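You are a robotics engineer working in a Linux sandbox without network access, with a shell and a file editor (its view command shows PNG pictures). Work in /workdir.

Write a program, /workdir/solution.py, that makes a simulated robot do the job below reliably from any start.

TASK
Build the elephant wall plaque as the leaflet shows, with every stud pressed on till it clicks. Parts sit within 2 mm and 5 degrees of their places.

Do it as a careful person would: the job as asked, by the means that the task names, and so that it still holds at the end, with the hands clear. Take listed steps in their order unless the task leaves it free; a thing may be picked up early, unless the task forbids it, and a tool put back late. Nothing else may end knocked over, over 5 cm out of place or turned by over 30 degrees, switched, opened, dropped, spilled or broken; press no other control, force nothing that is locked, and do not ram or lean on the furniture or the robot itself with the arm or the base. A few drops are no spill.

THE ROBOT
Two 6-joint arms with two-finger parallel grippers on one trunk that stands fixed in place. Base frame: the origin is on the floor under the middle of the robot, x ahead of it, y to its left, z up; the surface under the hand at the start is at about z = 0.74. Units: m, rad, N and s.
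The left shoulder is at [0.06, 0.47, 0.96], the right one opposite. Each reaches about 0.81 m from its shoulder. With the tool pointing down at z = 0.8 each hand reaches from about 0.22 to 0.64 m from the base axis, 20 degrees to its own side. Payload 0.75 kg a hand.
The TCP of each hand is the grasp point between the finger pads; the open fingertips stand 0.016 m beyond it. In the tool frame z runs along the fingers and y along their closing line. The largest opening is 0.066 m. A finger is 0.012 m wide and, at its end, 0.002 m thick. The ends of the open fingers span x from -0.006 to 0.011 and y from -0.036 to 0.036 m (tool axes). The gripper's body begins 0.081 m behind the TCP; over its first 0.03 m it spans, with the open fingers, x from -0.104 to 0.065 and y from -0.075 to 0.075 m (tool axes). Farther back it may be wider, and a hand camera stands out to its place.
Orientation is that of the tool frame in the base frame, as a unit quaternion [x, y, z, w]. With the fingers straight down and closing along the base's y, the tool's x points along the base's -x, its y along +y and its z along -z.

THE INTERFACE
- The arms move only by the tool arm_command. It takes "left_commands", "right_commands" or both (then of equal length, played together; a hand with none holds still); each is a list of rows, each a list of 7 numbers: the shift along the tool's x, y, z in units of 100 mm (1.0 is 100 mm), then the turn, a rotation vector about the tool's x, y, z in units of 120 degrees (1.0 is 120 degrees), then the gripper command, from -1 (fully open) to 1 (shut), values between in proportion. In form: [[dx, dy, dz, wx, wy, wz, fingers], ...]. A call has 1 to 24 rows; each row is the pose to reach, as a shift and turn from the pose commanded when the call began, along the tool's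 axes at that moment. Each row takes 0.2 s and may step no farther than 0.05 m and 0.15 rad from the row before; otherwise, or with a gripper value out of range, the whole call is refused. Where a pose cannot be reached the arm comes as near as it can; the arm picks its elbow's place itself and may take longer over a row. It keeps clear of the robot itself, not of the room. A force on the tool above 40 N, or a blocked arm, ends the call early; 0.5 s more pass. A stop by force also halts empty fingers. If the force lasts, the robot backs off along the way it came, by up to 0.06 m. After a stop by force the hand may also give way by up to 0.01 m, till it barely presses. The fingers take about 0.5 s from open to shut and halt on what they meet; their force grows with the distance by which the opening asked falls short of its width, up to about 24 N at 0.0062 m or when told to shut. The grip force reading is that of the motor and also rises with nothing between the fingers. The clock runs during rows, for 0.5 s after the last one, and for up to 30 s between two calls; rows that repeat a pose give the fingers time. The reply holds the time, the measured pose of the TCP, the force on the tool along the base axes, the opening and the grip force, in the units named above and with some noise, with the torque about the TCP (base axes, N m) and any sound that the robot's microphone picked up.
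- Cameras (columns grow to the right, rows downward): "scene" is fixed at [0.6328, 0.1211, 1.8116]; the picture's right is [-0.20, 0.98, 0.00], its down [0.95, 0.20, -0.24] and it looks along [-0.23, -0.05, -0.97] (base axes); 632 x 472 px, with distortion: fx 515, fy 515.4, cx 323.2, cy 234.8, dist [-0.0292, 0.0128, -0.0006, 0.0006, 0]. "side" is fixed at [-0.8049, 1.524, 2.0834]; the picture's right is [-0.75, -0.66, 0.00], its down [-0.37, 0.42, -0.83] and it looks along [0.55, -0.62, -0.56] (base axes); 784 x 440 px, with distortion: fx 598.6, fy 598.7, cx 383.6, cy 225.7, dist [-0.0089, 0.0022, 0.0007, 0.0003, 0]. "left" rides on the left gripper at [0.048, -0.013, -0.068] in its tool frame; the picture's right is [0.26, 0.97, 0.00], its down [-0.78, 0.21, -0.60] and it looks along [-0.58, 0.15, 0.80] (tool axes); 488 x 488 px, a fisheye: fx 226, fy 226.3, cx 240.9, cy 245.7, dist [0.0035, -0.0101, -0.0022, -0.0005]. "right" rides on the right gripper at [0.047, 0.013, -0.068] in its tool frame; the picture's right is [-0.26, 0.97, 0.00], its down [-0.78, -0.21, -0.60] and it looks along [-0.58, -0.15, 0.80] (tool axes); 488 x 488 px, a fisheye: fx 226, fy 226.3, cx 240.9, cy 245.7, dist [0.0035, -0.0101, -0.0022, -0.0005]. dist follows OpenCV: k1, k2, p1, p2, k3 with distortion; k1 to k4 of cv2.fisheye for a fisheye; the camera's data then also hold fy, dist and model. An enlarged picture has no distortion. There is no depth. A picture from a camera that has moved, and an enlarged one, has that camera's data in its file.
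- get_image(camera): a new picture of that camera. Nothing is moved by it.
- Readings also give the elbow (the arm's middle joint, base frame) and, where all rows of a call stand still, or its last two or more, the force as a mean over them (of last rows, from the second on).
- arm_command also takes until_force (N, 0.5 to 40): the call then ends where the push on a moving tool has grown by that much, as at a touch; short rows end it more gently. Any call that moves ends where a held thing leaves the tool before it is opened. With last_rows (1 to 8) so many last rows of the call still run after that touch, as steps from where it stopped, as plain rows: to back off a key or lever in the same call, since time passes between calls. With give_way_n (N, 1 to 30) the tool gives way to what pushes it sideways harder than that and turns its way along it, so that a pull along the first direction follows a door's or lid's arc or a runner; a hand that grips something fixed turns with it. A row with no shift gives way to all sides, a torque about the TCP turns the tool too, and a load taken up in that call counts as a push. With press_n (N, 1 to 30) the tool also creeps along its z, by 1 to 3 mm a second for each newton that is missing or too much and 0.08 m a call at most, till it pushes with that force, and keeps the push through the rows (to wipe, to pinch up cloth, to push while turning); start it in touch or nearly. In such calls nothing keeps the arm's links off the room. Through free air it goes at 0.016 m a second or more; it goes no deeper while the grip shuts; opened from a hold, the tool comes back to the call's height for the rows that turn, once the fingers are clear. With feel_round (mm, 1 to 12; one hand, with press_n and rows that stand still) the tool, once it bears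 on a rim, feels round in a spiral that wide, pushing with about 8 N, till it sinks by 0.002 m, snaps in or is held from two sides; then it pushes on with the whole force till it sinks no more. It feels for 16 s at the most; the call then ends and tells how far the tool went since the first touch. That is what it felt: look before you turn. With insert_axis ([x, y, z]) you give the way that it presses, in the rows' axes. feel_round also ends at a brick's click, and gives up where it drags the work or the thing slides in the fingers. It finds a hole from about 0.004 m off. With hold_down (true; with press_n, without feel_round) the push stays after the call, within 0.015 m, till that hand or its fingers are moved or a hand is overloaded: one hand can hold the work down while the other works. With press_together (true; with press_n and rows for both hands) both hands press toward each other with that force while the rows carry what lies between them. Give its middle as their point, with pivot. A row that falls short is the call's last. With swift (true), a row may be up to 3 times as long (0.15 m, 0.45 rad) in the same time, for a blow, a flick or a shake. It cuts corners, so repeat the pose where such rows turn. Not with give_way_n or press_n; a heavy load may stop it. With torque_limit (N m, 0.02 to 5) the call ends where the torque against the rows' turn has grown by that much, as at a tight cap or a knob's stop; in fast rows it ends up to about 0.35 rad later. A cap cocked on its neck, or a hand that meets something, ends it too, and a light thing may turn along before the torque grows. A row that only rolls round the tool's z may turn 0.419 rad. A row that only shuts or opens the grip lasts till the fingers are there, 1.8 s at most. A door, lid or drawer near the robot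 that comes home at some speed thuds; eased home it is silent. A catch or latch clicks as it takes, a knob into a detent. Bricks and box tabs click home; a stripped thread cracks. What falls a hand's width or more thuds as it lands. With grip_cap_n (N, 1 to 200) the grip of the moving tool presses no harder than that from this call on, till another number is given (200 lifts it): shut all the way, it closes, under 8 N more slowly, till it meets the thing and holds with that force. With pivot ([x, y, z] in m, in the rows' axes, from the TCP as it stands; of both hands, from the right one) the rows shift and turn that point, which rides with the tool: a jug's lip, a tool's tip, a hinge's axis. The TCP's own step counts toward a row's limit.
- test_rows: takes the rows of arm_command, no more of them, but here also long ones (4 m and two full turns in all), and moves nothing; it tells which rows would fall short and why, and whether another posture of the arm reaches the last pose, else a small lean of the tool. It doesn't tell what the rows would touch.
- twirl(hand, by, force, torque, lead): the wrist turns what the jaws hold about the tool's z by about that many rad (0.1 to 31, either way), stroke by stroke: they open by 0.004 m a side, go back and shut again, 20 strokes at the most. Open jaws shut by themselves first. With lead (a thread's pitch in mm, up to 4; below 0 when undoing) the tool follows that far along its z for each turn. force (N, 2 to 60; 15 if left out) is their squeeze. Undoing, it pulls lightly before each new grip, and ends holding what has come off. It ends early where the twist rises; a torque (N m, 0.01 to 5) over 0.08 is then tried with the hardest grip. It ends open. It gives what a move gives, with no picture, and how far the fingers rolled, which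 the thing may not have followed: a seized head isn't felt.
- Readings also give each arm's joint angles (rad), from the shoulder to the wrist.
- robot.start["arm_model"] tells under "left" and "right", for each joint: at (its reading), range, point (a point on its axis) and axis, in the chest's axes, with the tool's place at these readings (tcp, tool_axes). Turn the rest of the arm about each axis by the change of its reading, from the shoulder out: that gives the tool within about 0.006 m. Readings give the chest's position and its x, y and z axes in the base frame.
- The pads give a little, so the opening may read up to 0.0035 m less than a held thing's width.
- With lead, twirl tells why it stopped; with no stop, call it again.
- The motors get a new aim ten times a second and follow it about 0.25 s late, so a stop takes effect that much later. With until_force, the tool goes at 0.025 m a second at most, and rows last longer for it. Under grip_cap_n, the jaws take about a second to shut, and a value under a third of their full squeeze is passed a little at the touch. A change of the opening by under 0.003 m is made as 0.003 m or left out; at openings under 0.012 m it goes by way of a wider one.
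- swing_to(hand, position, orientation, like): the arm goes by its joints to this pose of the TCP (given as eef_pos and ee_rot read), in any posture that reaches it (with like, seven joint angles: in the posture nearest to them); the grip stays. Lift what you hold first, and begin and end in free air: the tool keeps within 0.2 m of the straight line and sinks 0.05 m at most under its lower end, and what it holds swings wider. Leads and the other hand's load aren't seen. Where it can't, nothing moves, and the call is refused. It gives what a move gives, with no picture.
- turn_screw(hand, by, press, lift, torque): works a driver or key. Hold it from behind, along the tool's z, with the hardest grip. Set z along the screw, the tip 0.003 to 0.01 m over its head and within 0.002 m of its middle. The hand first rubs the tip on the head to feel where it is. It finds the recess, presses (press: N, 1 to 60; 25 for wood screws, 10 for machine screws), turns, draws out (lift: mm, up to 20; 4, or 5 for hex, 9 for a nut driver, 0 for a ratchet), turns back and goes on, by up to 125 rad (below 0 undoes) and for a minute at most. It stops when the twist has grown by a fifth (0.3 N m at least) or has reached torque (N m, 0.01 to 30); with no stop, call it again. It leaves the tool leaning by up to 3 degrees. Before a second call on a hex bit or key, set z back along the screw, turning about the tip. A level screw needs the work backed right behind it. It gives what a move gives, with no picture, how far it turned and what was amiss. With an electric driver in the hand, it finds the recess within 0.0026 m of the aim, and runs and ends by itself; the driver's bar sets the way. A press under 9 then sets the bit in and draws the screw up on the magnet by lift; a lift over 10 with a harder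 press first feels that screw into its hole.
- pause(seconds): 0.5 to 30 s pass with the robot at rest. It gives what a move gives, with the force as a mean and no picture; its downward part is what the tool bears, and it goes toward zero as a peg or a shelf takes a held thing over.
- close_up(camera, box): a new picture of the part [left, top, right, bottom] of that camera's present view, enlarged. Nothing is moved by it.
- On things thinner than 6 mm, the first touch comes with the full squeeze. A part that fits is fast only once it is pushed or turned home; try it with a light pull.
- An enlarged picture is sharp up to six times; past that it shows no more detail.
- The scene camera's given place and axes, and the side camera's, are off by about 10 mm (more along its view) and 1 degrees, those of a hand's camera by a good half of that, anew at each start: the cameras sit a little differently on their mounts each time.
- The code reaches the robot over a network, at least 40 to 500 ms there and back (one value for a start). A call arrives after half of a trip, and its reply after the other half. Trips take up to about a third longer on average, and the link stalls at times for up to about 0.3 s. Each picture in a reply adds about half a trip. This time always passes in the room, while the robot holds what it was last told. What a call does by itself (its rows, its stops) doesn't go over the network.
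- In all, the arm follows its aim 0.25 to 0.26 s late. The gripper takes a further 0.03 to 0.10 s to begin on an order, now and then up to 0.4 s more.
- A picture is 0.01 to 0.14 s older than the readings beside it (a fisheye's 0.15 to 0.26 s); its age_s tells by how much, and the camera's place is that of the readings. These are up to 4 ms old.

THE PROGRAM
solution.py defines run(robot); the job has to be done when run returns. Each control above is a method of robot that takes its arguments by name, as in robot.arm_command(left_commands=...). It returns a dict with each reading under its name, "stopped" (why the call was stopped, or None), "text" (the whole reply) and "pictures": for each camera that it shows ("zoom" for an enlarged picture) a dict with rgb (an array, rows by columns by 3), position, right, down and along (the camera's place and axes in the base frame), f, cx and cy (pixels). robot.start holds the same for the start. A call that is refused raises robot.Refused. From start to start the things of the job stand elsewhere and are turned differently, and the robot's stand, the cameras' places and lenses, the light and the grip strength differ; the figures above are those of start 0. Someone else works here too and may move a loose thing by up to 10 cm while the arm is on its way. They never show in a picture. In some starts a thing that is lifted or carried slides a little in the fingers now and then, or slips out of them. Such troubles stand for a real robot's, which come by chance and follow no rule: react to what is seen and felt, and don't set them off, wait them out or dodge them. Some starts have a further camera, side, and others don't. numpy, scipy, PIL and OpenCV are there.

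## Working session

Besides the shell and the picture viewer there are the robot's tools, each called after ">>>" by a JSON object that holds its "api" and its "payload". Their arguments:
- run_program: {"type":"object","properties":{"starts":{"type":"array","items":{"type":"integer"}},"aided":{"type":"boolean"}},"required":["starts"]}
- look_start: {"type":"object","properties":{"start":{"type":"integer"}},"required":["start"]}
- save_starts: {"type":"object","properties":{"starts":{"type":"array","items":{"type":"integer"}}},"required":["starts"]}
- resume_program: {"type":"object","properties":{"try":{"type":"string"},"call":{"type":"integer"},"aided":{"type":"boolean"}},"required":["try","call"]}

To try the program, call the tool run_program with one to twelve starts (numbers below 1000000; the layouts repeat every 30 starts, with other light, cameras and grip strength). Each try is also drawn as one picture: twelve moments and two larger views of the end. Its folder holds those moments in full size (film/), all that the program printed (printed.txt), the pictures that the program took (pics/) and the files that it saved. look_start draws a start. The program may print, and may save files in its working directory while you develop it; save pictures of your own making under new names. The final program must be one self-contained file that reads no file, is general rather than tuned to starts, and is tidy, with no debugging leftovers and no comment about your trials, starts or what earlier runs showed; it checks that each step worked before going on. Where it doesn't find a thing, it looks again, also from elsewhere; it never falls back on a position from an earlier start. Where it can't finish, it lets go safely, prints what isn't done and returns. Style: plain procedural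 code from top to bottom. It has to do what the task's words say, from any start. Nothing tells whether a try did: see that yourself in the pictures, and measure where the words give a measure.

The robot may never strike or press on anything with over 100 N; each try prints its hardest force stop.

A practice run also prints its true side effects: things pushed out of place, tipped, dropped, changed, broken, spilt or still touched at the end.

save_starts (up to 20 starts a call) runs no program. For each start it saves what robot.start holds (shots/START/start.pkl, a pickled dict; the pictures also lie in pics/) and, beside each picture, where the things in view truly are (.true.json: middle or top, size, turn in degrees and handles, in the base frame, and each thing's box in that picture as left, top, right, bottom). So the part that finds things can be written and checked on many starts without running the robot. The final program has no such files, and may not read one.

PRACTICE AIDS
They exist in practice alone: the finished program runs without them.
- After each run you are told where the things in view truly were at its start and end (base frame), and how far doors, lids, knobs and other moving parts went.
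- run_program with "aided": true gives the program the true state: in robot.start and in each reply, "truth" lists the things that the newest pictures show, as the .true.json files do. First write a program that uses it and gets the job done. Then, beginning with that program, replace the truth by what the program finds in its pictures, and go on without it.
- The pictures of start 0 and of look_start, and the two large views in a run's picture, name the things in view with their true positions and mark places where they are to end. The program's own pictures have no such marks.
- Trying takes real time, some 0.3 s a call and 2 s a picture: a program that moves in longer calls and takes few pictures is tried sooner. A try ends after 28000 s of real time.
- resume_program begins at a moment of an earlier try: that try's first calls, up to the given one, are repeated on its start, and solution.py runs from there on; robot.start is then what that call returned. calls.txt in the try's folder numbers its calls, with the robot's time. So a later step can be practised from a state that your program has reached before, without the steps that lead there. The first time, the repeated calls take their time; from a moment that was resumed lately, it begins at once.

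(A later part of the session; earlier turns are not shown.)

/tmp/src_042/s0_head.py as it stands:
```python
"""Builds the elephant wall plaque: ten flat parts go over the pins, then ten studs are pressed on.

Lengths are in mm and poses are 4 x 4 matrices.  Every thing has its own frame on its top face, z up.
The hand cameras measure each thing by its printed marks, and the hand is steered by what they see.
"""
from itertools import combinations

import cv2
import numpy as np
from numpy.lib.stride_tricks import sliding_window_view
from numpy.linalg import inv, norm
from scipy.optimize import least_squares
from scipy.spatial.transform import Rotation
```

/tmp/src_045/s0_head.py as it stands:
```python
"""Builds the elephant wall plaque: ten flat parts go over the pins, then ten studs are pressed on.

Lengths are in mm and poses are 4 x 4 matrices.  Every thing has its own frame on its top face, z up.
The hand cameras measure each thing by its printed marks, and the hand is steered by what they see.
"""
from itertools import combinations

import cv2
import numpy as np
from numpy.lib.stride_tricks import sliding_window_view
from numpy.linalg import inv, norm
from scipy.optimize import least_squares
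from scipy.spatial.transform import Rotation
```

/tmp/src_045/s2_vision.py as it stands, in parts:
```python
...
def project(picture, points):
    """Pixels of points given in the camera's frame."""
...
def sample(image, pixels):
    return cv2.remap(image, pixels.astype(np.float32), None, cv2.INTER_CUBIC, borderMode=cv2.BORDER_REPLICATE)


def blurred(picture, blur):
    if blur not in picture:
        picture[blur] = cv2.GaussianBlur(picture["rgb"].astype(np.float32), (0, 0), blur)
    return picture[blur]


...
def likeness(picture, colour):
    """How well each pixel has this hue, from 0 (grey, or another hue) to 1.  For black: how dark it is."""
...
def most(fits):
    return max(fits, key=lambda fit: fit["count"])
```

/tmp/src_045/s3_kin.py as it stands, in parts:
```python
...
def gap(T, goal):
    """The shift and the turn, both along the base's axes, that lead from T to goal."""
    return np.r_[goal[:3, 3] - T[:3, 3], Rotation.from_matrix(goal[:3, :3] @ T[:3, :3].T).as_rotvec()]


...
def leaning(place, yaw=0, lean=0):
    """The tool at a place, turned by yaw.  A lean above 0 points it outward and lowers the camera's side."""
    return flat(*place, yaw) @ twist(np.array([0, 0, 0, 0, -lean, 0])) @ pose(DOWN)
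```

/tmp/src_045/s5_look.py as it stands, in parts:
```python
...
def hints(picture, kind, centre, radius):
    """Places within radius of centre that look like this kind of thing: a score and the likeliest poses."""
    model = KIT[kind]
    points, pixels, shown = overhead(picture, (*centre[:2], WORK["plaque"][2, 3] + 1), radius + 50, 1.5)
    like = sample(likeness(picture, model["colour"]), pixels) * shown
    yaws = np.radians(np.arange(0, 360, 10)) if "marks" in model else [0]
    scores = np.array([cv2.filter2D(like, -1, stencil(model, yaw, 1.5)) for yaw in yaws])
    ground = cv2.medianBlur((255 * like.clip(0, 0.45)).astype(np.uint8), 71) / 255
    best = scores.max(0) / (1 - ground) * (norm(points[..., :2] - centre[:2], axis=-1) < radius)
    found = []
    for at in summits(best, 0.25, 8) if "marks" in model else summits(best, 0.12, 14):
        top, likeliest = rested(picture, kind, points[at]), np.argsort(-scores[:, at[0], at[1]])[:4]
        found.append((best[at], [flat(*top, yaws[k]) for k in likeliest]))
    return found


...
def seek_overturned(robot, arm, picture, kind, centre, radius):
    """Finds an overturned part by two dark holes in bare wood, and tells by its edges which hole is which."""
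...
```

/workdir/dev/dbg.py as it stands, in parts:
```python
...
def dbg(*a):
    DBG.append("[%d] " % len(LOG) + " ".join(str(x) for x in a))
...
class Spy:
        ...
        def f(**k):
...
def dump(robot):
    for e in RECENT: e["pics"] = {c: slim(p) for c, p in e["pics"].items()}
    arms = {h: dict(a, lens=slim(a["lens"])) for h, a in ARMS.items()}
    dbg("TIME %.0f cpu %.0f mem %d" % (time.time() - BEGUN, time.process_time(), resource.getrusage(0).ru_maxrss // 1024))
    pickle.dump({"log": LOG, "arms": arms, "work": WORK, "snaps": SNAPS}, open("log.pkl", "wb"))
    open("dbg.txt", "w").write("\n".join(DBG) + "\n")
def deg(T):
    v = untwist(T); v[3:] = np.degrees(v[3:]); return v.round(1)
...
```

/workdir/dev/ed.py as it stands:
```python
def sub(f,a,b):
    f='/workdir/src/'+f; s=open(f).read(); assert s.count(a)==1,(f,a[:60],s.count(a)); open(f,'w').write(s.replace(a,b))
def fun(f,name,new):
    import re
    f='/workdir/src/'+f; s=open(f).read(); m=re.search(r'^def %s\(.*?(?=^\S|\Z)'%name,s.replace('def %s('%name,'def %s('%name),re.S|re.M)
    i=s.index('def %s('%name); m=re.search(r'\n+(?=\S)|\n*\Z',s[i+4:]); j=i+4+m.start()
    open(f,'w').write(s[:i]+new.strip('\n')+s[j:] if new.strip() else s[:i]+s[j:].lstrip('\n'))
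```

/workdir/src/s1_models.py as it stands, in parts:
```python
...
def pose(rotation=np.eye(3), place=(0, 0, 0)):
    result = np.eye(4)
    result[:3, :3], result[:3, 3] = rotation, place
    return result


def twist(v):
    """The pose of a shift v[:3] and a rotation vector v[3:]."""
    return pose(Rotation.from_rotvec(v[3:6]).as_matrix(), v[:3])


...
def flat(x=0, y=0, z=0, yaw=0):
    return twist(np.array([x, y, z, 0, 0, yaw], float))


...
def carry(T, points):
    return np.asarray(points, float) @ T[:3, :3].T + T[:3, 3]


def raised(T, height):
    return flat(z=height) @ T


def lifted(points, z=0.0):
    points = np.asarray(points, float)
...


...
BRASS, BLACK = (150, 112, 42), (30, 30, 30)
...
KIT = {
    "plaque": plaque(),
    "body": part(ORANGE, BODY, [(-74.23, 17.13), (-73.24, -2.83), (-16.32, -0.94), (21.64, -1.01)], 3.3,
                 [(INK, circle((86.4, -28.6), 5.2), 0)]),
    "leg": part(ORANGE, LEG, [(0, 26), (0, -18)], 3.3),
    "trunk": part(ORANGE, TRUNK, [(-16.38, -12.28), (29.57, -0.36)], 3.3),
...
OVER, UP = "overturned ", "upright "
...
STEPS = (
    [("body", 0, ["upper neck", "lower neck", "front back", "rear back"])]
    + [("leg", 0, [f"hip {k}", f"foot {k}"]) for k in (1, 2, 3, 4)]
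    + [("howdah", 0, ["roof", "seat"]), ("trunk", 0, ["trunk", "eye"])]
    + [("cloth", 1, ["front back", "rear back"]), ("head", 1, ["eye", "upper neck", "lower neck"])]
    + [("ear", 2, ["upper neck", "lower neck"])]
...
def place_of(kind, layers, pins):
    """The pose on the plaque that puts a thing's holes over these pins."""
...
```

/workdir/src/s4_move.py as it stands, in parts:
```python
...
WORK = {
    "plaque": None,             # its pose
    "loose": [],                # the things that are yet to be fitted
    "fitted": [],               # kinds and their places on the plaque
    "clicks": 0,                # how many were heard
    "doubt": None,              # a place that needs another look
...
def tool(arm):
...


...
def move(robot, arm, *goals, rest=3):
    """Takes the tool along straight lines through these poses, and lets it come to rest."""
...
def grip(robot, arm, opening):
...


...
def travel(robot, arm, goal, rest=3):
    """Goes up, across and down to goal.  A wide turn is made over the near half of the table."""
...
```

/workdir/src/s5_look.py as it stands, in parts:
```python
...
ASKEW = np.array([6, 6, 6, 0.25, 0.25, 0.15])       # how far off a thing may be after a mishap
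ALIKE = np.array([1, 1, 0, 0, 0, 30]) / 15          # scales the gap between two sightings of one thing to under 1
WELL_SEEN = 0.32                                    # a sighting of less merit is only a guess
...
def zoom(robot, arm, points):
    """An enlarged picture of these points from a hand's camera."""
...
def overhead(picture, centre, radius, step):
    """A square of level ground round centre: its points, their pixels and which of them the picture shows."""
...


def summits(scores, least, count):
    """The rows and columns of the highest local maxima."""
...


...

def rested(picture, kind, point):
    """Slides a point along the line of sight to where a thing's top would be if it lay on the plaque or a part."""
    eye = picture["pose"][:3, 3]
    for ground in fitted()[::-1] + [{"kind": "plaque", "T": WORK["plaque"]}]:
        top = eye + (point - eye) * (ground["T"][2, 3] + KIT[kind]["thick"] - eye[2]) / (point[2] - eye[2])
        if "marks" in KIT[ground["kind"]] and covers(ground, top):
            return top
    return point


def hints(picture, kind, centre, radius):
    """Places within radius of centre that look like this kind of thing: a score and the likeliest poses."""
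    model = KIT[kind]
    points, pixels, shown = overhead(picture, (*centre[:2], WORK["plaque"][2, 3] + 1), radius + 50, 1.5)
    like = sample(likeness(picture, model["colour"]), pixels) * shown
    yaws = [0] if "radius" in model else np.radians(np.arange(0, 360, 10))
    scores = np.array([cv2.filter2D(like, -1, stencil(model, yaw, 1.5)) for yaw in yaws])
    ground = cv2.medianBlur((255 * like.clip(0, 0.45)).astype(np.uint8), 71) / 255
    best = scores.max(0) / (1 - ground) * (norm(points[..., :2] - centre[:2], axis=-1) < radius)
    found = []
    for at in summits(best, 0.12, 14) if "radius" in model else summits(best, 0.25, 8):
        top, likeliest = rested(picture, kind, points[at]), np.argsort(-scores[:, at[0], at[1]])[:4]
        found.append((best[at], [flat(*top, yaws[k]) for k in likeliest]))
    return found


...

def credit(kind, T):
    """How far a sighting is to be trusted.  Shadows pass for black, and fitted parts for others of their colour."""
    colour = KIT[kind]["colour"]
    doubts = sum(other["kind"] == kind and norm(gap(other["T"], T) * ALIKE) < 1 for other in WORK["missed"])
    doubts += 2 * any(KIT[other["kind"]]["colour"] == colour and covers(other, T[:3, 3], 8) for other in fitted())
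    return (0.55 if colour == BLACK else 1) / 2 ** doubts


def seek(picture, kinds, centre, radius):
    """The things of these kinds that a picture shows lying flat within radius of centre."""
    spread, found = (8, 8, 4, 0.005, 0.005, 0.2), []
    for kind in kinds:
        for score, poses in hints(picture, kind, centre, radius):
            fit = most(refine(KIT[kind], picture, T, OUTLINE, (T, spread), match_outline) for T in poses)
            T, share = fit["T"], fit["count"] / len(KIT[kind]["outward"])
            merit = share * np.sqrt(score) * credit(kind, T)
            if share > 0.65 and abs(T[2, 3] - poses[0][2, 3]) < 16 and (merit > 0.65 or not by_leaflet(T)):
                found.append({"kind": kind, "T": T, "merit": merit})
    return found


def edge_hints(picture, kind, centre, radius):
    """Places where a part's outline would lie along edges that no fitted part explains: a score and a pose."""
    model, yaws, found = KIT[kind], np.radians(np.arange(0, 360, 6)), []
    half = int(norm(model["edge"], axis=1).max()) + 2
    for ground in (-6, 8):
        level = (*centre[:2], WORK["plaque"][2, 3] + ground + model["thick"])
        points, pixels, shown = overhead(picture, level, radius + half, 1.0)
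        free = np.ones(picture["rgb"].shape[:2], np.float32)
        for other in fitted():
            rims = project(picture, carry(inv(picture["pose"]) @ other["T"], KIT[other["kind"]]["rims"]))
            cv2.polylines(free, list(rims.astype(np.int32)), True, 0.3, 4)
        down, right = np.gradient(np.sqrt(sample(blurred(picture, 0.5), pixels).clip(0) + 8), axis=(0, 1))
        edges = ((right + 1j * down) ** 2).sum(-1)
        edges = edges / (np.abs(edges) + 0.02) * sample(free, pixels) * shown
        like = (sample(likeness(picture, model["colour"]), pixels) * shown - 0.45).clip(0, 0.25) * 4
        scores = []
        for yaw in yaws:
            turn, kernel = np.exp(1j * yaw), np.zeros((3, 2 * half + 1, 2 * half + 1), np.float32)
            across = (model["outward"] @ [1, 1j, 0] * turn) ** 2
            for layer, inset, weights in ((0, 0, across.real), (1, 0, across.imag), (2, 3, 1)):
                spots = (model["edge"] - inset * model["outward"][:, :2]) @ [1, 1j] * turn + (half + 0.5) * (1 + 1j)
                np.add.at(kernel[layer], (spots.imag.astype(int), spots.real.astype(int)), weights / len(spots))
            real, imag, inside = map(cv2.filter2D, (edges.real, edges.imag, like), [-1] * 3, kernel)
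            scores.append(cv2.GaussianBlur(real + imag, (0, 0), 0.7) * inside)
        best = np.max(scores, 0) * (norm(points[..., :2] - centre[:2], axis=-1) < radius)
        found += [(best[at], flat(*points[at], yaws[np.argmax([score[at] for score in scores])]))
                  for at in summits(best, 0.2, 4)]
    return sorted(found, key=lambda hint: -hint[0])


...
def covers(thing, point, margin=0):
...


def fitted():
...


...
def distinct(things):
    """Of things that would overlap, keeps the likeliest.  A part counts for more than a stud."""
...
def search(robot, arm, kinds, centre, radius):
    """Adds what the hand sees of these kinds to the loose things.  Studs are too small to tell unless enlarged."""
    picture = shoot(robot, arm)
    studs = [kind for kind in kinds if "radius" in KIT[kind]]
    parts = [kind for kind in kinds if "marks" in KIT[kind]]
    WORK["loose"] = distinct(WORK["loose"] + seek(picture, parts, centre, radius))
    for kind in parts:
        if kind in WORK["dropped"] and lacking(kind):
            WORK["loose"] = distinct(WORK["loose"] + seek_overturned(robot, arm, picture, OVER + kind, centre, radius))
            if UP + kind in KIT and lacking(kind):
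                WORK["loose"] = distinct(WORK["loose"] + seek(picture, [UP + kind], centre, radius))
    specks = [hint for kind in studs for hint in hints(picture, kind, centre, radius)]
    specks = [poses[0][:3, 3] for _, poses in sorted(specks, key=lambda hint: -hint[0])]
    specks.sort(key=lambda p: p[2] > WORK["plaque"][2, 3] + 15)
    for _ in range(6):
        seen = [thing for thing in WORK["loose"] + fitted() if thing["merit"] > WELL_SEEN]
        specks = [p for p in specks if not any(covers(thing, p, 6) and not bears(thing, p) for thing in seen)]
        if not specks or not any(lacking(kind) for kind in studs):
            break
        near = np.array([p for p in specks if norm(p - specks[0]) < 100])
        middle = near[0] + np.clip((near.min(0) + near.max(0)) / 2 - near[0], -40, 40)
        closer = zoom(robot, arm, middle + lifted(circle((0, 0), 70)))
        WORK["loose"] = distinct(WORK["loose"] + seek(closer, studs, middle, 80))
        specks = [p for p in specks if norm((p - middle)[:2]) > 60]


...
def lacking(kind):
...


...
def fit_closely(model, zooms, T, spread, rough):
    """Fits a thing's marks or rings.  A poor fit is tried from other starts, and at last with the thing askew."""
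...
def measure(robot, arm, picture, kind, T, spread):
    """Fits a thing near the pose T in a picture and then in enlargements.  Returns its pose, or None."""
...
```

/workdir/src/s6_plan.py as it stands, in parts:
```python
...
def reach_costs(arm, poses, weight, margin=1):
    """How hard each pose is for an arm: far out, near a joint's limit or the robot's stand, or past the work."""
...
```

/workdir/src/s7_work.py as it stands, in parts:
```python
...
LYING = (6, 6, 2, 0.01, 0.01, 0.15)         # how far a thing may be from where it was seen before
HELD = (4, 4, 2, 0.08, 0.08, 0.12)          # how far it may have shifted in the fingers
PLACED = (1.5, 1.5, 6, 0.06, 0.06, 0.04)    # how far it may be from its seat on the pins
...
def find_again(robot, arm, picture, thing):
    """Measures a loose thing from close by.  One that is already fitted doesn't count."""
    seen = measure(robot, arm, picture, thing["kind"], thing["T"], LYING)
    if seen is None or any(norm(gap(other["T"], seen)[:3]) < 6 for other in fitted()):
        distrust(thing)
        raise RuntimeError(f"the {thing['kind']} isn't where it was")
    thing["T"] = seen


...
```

View /tmp/a.png

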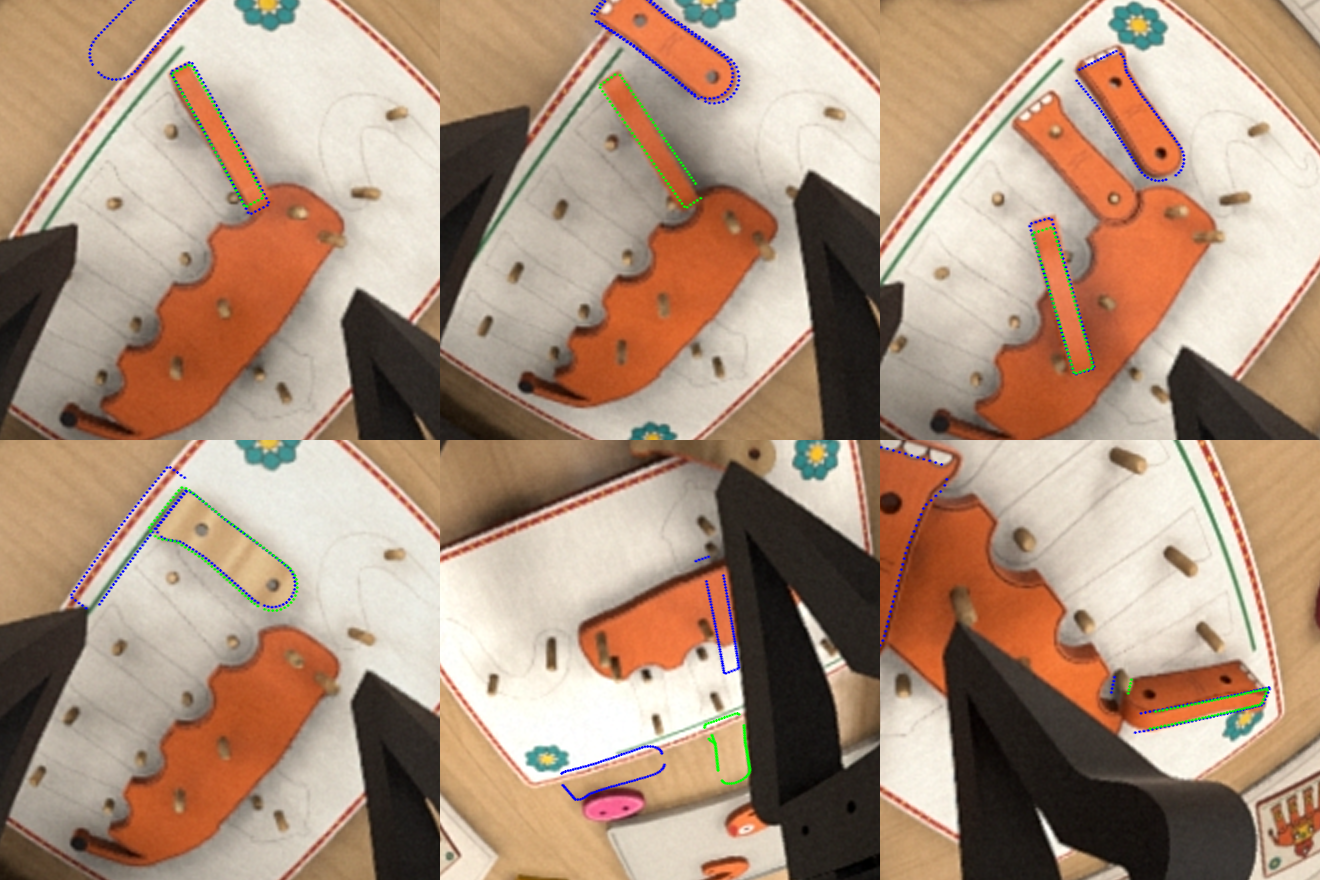

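```bash
cd /workdir/dev && cat > e_.py <<'E'
from ed import *
fun('s5_look.py','edge_hints','''
def inner_edge(model):
    return lifted(model["edge"]) - 3 * model["outward"]


def edge_stencils(model, yaw, half):
    """Weights that sum the edges along a model's top, by the two parts of their doubled angle, and its colour."""
    top, turn, stencils = model["sites"][:, 2] == 0, np.exp(1j * yaw), np.zeros((3, 2 * half + 1, 2 * half + 1))
    sites, across = model["sites"][top], (model["normals"][top] @ [1, 1j, 0] * turn) ** 2
    for layer, points, weights in zip(stencils, (sites, sites, inner_edge(model)), (across.real, across.imag, 1)):
        spots = points @ [1, 1j, 0] * turn + (half + 0.5) * (1 + 1j)
        np.add.at(layer, (spots.imag.astype(int), spots.real.astype(int)), weights / len(spots))
    return stencils


def edge_hints(picture, kind, centre, radius):
    """Places where a part would lie along edges that no fitted part explains: a score, the kind and a pose."""
    model, yaws, found = KIT[kind], np.radians(np.arange(0, 360, 6)), []
    half, free = int(norm(model["edge"], axis=1).max()) + 6, np.ones(picture["rgb"].shape[:2], np.float32)
    for other in fitted():
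        rims = project(picture, carry(inv(picture["pose"]) @ other["T"], KIT[other["kind"]]["rims"]))
        cv2.polylines(free, list(rims.astype(np.int32)), True, 0.3, 4)
    for ground in (-6, 8):
        level = (*centre[:2], WORK["plaque"][2, 3] + ground + model["thick"])
        points, pixels, shown = overhead(picture, level, radius + half, 1.0)
        down, right = np.gradient(np.sqrt(sample(blurred(picture, 0.5), pixels).clip(0) + 8), axis=(0, 1))
        edges = ((right + 1j * down) ** 2).sum(-1)
        edges = edges / (np.abs(edges) + 0.02) * sample(free, pixels) * shown
        like = (sample(likeness(picture, model["colour"]), pixels) * shown - 0.45).clip(0, 0.25) * 4
        sums = (map(cv2.filter2D, (edges.real, edges.imag, like), [-1] * 3, edge_stencils(model, yaw, half))
                for yaw in yaws)
        scores = np.array([cv2.GaussianBlur(real + imag, (0, 0), 0.7) * inside for real, imag, inside in sums])
        best = scores.max(0) * (norm(points[..., :2] - centre[:2], axis=-1) < radius)
        found += [(best[at], kind, flat(*rested(picture, kind, points[at]), yaws[scores[:, at[0], at[1]].argmax()]))
                  for at in summits(best, 0.25, 4)]
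    return found


def seek_dropped(robot, arm, picture, kind, centre, radius):
    """Finds a part that has fallen, whichever way it lies and whatever on: by its edges, then in enlargements."""
    found, seen = [], [thing["T"] for thing in WORK["loose"] if thing["merit"] > WELL_SEEN]
    hinted = [hint for form in KIT if form.endswith(kind) for hint in edge_hints(picture, form, centre, radius)]
    for score, form, T in sorted(hinted, key=lambda hint: -hint[0] * credit(*hint[1:])):
        if len(found) < 4 and all(norm(gap(other, T)[:2]) > 12 for other in seen):
            seen.append(T)
            closer = zoom(robot, arm, carry(T, KIT[form]["rims"][0]))
            fit = most(fit_closely(KIT[form], [closer], start, ASKEW, start) for start in (T, T @ flat(yaw=np.pi)))
            pixels = project(closer, carry(inv(closer["pose"]) @ fit["T"], inner_edge(KIT[form])))
            painted = np.percentile(sample(likeness(closer, KIT[form]["colour"]), pixels[None]), 30)
            closer["fit"] = (form, fit); dbg("DROPPED?", form, "score %.2f share %.2f count %d painted %.2f" % (score, fit["share"], fit["count"], painted), deg(fit["T"]))  #D
            merit = np.sqrt(score) * fit["share"] * credit(form, fit["T"])
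            found.append({"kind": form, "T": fit["T"], "merit": merit * (painted > 0.6) * (fit["share"] > 0.55)})
    return [thing for thing in sorted(found, key=lambda thing: -thing["merit"])[:1] if thing["merit"]]
''')
fun('s5_look.py','painted','')
fun('s5_look.py','rested','''
def rested(picture, kind, point):
    """Slides a point along the line of sight to where a thing's top would be on a part, the plaque or the table."""
    eye, table = picture["pose"][:3, 3], {"kind": "plaque", "T": raised(WORK["plaque"], -9)}
    for ground in fitted()[::-1] + [{"kind": "plaque", "T": WORK["plaque"]}, table]:
        top = eye + (point - eye) * (ground["T"][2, 3] + KIT[kind]["thick"] - eye[2]) / (point[2] - eye[2])
        if ground is table or ("marks" in KIT[ground["kind"]] and covers(ground, top)):
            return top
''')
fun('s5_look.py','credit','''
def credit(kind, T):
    """How far a sighting is to be trusted.  Shadows pass for black, and some sightings weren't borne out before."""
    doubts = sum(other["kind"] == kind and norm(gap(other["T"], T) * ALIKE) < 1 for other in WORK["missed"])
    return (0.55 if KIT[kind]["colour"] == BLACK else 1) / 2 ** doubts
''')
sub('s5_look.py','''            merit = share * np.sqrt(score) * credit(kind, T)
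''','''            twins = [other for other in fitted() if KIT[other["kind"]]["colour"] == KIT[kind]["colour"]]
            merit = share * np.sqrt(score) * credit(kind, T) / (4 if any(covers(t, T[:3, 3], 8) for t in twins) else 1)
''')
sub('s5_look.py','''            WORK["loose"] = distinct(WORK["loose"] + seek_overturned(robot, arm, picture, OVER + kind, centre, radius))
            if UP + kind in KIT and lacking(kind):
                WORK["loose"] = distinct(WORK["loose"] + seek(picture, [UP + kind], centre, radius))
''','''            WORK["loose"] = distinct(WORK["loose"] + seek_dropped(robot, arm, picture, kind, centre, min(radius, 170)))
''')
sub('s5_look.py','''    yaws = [0] if "radius" in model else np.radians(np.arange(0, 360, 10))
    scores''','''    yaws = np.radians(np.arange(0, 360, 10)) if "marks" in model else [0]
    scores''')
sub('s5_look.py','''summits(best, 0.12, 14) if "radius" in model else summits(best, 0.25, 8)''','''summits(best, 0.25, 8) if "marks" in model else summits(best, 0.12, 14)''')
sub('s0_head.py','''from itertools import combinations

''','')
sub('s7_work.py','''    seen = measure(robot, arm, picture, thing["kind"], thing["T"], LYING)''','''    seen = measure(robot, arm, picture, thing["kind"], thing["T"], STANDING if thing["kind"].startswith(UP) else LYING)''')
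sub('s7_work.py','''HELD = (4,''','''STANDING = (6, 6, 5, 0.05, 0.02, 0.15)      # the same, if it stands on its edge
HELD = (4,''')
E
python e_.py; cd ..; grep -n combinations src/*.py; cat > dev/y3.py <<'E'
job = run
_pick, _rng, _done = pick_up, np.random.default_rng(), set()
DROPS = (0, 1, 2, 3, 4)
def pick_up(robot, arm, thing, index):
    _pick(robot, arm, thing, index)
    n = len(WORK["fitted"])
    if n in DROPS and n not in _done:
        _done.add(n)
        kind, layers, pins = STEPS[n]
        there = (WORK["plaque"] @ place_of(kind, layers, pins))[:3, 3]
        T = tool(arm)
        for k in range(40):
            share = _rng.uniform(0.35, 1.0) if k < 20 else _rng.uniform(0, 1)
            xy = T[:2, 3] + share * (there[:2] - T[:2, 3]) + _rng.normal(size=2) * 20
            turn = np.r_[0, 0, 0, _rng.uniform(-1, 1) * (0.95 if kind == "leg" else 0.5), _rng.normal() * 0.25, 0]
            flat_ = leaning((*xy, WORK["plaque"][2, 3] + (82 if kind == "leg" else 92)), np.arctan2(-T[0, 1], T[1, 1]) + _rng.normal() * 0.7)
            goal = flat_ @ twist(turn)
            if reach_costs(arm, np.array([flat_, flat_ @ twist(turn / 2), goal]), 0.3).max() < 3: break
        else:
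            return
        travel(robot, arm, flat_, rest=0); move(robot, arm, goal)
        grip(robot, arm, arm["width"] + 8); move(robot, arm, raised(flat_, 10)); grip(robot, arm, 0)
        r = robot.get_image(camera="scene")
        dbg("INJECT", kind, xy.round(), np.degrees(turn[3:5]).round(), [(t["centre"], t["yaw"], t.get("tilt")) for t in r.get("truth", []) if kind in t["name"] and norm(1000 * np.array(t["centre"][:2]) - xy) < 110 and not any(norm(f["T"][:2, 3] - 1000 * np.array(t["centre"][:2])) < 22 and t["centre"][2] < 0.76 and t.get("tilt") < 3 for f in fitted())])
        raise RuntimeError("dropped on purpose")
def run(robot):
    robot = Spy(robot)
    del STEPS[max(DROPS) + 1:]
    try:
        job(robot)
    except BaseException as e:
        import traceback; print(traceback.format_exc()[-400:])
    finally:
        dump(robot)
E
sed -i 's/^LIMIT = .*/LIMIT = 1500/' dev/dbg.py; sed -i 's/    del STEPS\[max(DROPS) + 1:\]/    global build\n    whole = build\n    def build(robot):\n        del STEPS[max(DROPS) + 1:]; whole(robot)/' dev/y3.py; sh dev/mk.sh y3.py; rm -rf runs/045_start12[0-8] runs/045_start13* runs/047*
```

```text
(no output)
```

>>> {"api": "run_program", "payload": {"starts": [1,3,12,15], "aided": true}}

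```text
start 1: the program ran to its end; ended at 801 s after 500 calls; force stops 0; side effects: none; picture: runs/051_start1/film.png
truly, at the start (base frame, m): elephant plaque middle [0.391, 0.117, 0.765], turned 102.0 degrees; elephant body middle [0.336, 0.442, 0.75], turned -89.0 degrees; elephant trunk middle [0.435, 0.506, 0.75], turned -89.0 degrees; red howdah middle [0.553, -0.132, 0.75], turned -89.0 degrees; elephant head middle [0.438, 0.382, 0.75], turned -89.0 degrees; saddle cloth middle [0.531, 0.483, 0.75], turned -112.0 degrees; elephant ear middle [0.691, 0.377, 0.745], turned -16.0 degrees; elephant leg middle [0.358, -0.119, 0.75], turned -89.0 degrees; elephant leg middle [0.345, -0.166, 0.75], turned -89.0 degrees; elephant leg middle [0.36, -0.231, 0.75], turned -89.0 degrees; elephant leg middle [0.361, -0.287, 0.75], turned -89.0 degrees; mirror stud middle [0.481, -0.118, 0.75], turned -89.0 degrees; mirror stud middle [0.482, -0.161, 0.75], turned -89.0 degrees; mirror stud middle [0.515, -0.209, 0.75], turned -80.0 degrees; mirror stud middle [0.484, -0.249, 0.75], turned -89.0 degrees; mirror stud middle [0.485, -0.291, 0.75], turned -89.0 degrees
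truly, at the end (base frame, m): elephant plaque middle [0.39, 0.117, 0.765], turned 102.0 degrees; elephant body middle [0.377, 0.153, 0.758], turned 102.0 degrees; elephant trunk middle [0.435, 0.506, 0.75], turned -89.0 degrees; red howdah middle [0.553, -0.132, 0.75], turned -89.0 degrees; elephant head middle [0.438, 0.382, 0.75], turned -89.0 degrees; saddle cloth middle [0.531, 0.483, 0.75], turned -112.0 degrees; elephant ear middle [0.691, 0.377, 0.745], turned -16.0 degrees; elephant leg middle [0.426, 0.181, 0.758], turned 104.0 degrees; elephant leg middle [0.442, 0.098, 0.758], turned 93.0 degrees; elephant leg middle [0.415, 0.219, 0.758], turned 112.0 degrees; elephant leg middle [0.435, 0.138, 0.758], turned 100.0 degrees; mirror stud middle [0.481, -0.118, 0.75], turned -89.0 degrees; mirror stud middle [0.482, -0.162, 0.75], turned -89.0 degrees; mirror stud middle [0.515, -0.209, 0.75], turned -80.0 degrees; mirror stud middle [0.484, -0.25, 0.75], turned -89.0 degrees; mirror stud middle [0.485, -0.292, 0.75], turned -89.0 degrees
Trying again: dropped on purpose.
Trying again: dropped on purpose.
Trying again: dropped on purpose.
Trying again: no hand can bring the leg to its place.
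Trying again: dropped on purpose.
Trying again: dropped on purpose.
The plaque is built.

start 3: the program ran to its end; ended at 1665 s after 818 calls; force stops 0; side effects: none; picture: runs/051_start3/film.png
truly, at the start (base frame, m): elephant plaque middle [0.397, 0.086, 0.765], turned -95.0 degrees; elephant body middle [0.292, 0.418, 0.75], turned -89.0 degrees; elephant trunk middle [0.391, 0.481, 0.75], turned -89.0 degrees; red howdah middle [0.493, -0.192, 0.75], turned -88.0 degrees; elephant head middle [0.393, 0.357, 0.75], turned -89.0 degrees; saddle cloth middle [0.502, 0.376, 0.75], turned -64.0 degrees; elephant ear middle [0.657, 0.392, 0.745], turned -152.0 degrees; elephant leg middle [0.298, -0.181, 0.75], turned -88.0 degrees; elephant leg middle [0.299, -0.237, 0.75], turned -88.0 degrees; elephant leg middle [0.301, -0.293, 0.75], turned -88.0 degrees; elephant leg middle [0.303, -0.349, 0.75], turned -88.0 degrees; mirror stud middle [0.421, -0.178, 0.75], turned -88.0 degrees; mirror stud middle [0.434, -0.224, 0.75], turned -61.0 degrees; mirror stud middle [0.466, -0.267, 0.75], turned -26.0 degrees; mirror stud middle [0.425, -0.31, 0.75], turned -88.0 degrees; mirror stud middle [0.427, -0.352, 0.75], turned -88.0 degrees
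truly, at the end (base frame, m): elephant plaque middle [0.365, 0.087, 0.765], turned -90.0 degrees; elephant body middle [0.371, 0.049, 0.758], turned -90.0 degrees; elephant trunk middle [0.391, 0.481, 0.75], turned -89.0 degrees; red howdah middle [0.493, -0.192, 0.75], turned -88.0 degrees; elephant head middle [0.395, 0.357, 0.75], turned -90.0 degrees; saddle cloth middle [0.502, 0.376, 0.75], turned -64.0 degrees; elephant ear middle [0.657, 0.392, 0.745], turned -152.0 degrees; elephant leg middle [0.318, 0.117, 0.758], turned -99.0 degrees; elephant leg middle [0.317, 0.032, 0.758], turned -88.0 degrees; elephant leg middle [0.319, -0.008, 0.758], turned -80.0 degrees; elephant leg middle [0.317, 0.076, 0.758], turned -92.0 degrees; mirror stud middle [0.421, -0.178, 0.75], turned -88.0 degrees; mirror stud middle [0.434, -0.224, 0.75], turned -61.0 degrees; mirror stud middle [0.466, -0.267, 0.75], turned -26.0 degrees; mirror stud middle [0.425, -0.31, 0.75], turned -88.0 degrees; mirror stud middle [0.427, -0.352, 0.75], turned -88.0 degrees
Trying again: dropped on purpose.
Trying again: dropped on purpose.
Trying again: the left arm was stopped on its way down.
Trying again: dropped on purpose.
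Trying again: dropped on purpose.
Trying again: the fingers have missed the leg.
Trying again: dropped on purpose.
The plaque is built.

start 12: the program ran to its end; ended at 968 s after 620 calls; force stops 0; side effects: none; picture: runs/051_start12/film.png
truly, at the start (base frame, m): elephant plaque middle [0.386, 0.053, 0.765], turned -14.0 degrees; elephant body middle [0.275, 0.405, 0.75], turned -86.0 degrees; elephant trunk middle [0.371, 0.474, 0.75], turned -86.0 degrees; red howdah middle [0.494, -0.186, 0.75], turned -91.0 degrees; elephant head middle [0.379, 0.35, 0.75], turned -86.0 degrees; saddle cloth middle [0.637, 0.343, 0.745], turned 125.0 degrees; elephant ear middle [0.645, 0.456, 0.745], turned 175.0 degrees; elephant leg middle [0.299, -0.163, 0.75], turned -91.0 degrees; elephant leg middle [0.298, -0.219, 0.75], turned -91.0 degrees; elephant leg middle [0.296, -0.275, 0.75], turned -91.0 degrees; elephant leg middle [0.295, -0.331, 0.75], turned -91.0 degrees; mirror stud middle [0.432, -0.196, 0.75], turned -146.0 degrees; mirror stud middle [0.464, -0.272, 0.75], turned 175.0 degrees; mirror stud middle [0.42, -0.256, 0.75], turned -91.0 degrees; mirror stud middle [0.419, -0.3, 0.75], turned -91.0 degrees; mirror stud middle [0.418, -0.342, 0.75], turned -91.0 degrees
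truly, at the end (base frame, m): elephant plaque middle [0.382, 0.057, 0.765], turned -12.0 degrees; elephant body middle [0.42, 0.055, 0.758], turned -12.0 degrees; elephant trunk middle [0.372, 0.474, 0.75], turned -86.0 degrees; red howdah middle [0.494, -0.186, 0.75], turned -92.0 degrees; elephant head middle [0.379, 0.35, 0.75], turned -86.0 degrees; saddle cloth middle [0.637, 0.343, 0.745], turned 125.0 degrees; elephant ear middle [0.645, 0.456, 0.745], turned 175.0 degrees; elephant leg middle [0.465, -0.008, 0.758], turned -2.0 degrees; elephant leg middle [0.426, -0.002, 0.758], turned -10.0 degrees; elephant leg middle [0.383, 0.008, 0.758], turned -15.0 degrees; elephant leg middle [0.343, 0.017, 0.758], turned -21.0 degrees; mirror stud middle [0.432, -0.196, 0.75], turned -146.0 degrees; mirror stud middle [0.464, -0.272, 0.75], turned 175.0 degrees; mirror stud middle [0.421, -0.256, 0.75], turned -91.0 degrees; mirror stud middle [0.419, -0.3, 0.75], turned -91.0 degrees; mirror stud middle [0.418, -0.342, 0.75], turned -92.0 degrees
Trying again: the left arm didn't get to its goal (stopped in row 4 (left hand): the held thing left the tool; the commanded pose is now the measured one).
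Trying again: dropped on purpose.
Trying again: dropped on purpose.
Trying again: the leg isn't where it was.
Trying again: the fingers don't get down beside the leg.
Trying again: a tray's rim is in the way beside the leg.
Trying again: dropped on purpose.
Trying again: the upright leg isn't where it was.
Trying again: dropped on purpose.
The plaque is built.

start 15: the program ran to its end; ended at 925 s after 604 calls; force stops 0; side effects: none; picture: runs/051_start15/film.png
truly, at the start (base frame, m): elephant plaque middle [0.409, 0.081, 0.765], turned 93.0 degrees; elephant body middle [0.276, 0.411, 0.75], turned -89.0 degrees; elephant trunk middle [0.374, 0.476, 0.75], turned -89.0 degrees; red howdah middle [0.503, -0.189, 0.75], turned -82.0 degrees; elephant head middle [0.378, 0.352, 0.75], turned -89.0 degrees; saddle cloth middle [0.658, 0.387, 0.745], turned 74.0 degrees; elephant ear middle [0.497, 0.368, 0.75], turned -79.0 degrees; elephant leg middle [0.307, -0.2, 0.75], turned -82.0 degrees; elephant leg middle [0.315, -0.256, 0.75], turned -82.0 degrees; elephant leg middle [0.324, -0.311, 0.75], turned -82.0 degrees; elephant leg middle [0.332, -0.367, 0.75], turned -82.0 degrees; mirror stud middle [0.424, -0.232, 0.75], turned -93.0 degrees; mirror stud middle [0.392, -0.252, 0.75], turned -43.0 degrees; mirror stud middle [0.443, -0.271, 0.75], turned -82.0 degrees; mirror stud middle [0.449, -0.314, 0.75], turned -82.0 degrees; mirror stud middle [0.455, -0.356, 0.75], turned -82.0 degrees
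truly, at the end (base frame, m): elephant plaque middle [0.465, 0.033, 0.765], turned 93.0 degrees; elephant body middle [0.458, 0.07, 0.758], turned 93.0 degrees; elephant trunk middle [0.374, 0.476, 0.75], turned -89.0 degrees; red howdah middle [0.503, -0.189, 0.75], turned -82.0 degrees; elephant head middle [0.378, 0.352, 0.75], turned -89.0 degrees; saddle cloth middle [0.658, 0.387, 0.745], turned 74.0 degrees; elephant ear middle [0.497, 0.368, 0.75], turned -79.0 degrees; elephant leg middle [0.514, 0.006, 0.758], turned 84.0 degrees; elephant leg middle [0.512, 0.047, 0.758], turned 90.0 degrees; elephant leg middle [0.51, 0.09, 0.758], turned 95.0 degrees; elephant leg middle [0.506, 0.13, 0.758], turned 103.0 degrees; mirror stud middle [0.424, -0.232, 0.75], turned -93.0 degrees; mirror stud middle [0.392, -0.252, 0.75], turned -43.0 degrees; mirror stud middle [0.443, -0.271, 0.75], turned -82.0 degrees; mirror stud middle [0.449, -0.314, 0.75], turned -82.0 degrees; mirror stud middle [0.455, -0.356, 0.75], turned -82.0 degrees
Trying again: dropped on purpose.
Trying again: dropped on purpose.
Trying again: dropped on purpose.
Trying again: dropped on purpose.
Trying again: dropped on purpose.
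Trying again: the right arm didn't get to its goal (it is out of reach).
The plaque is built.
```

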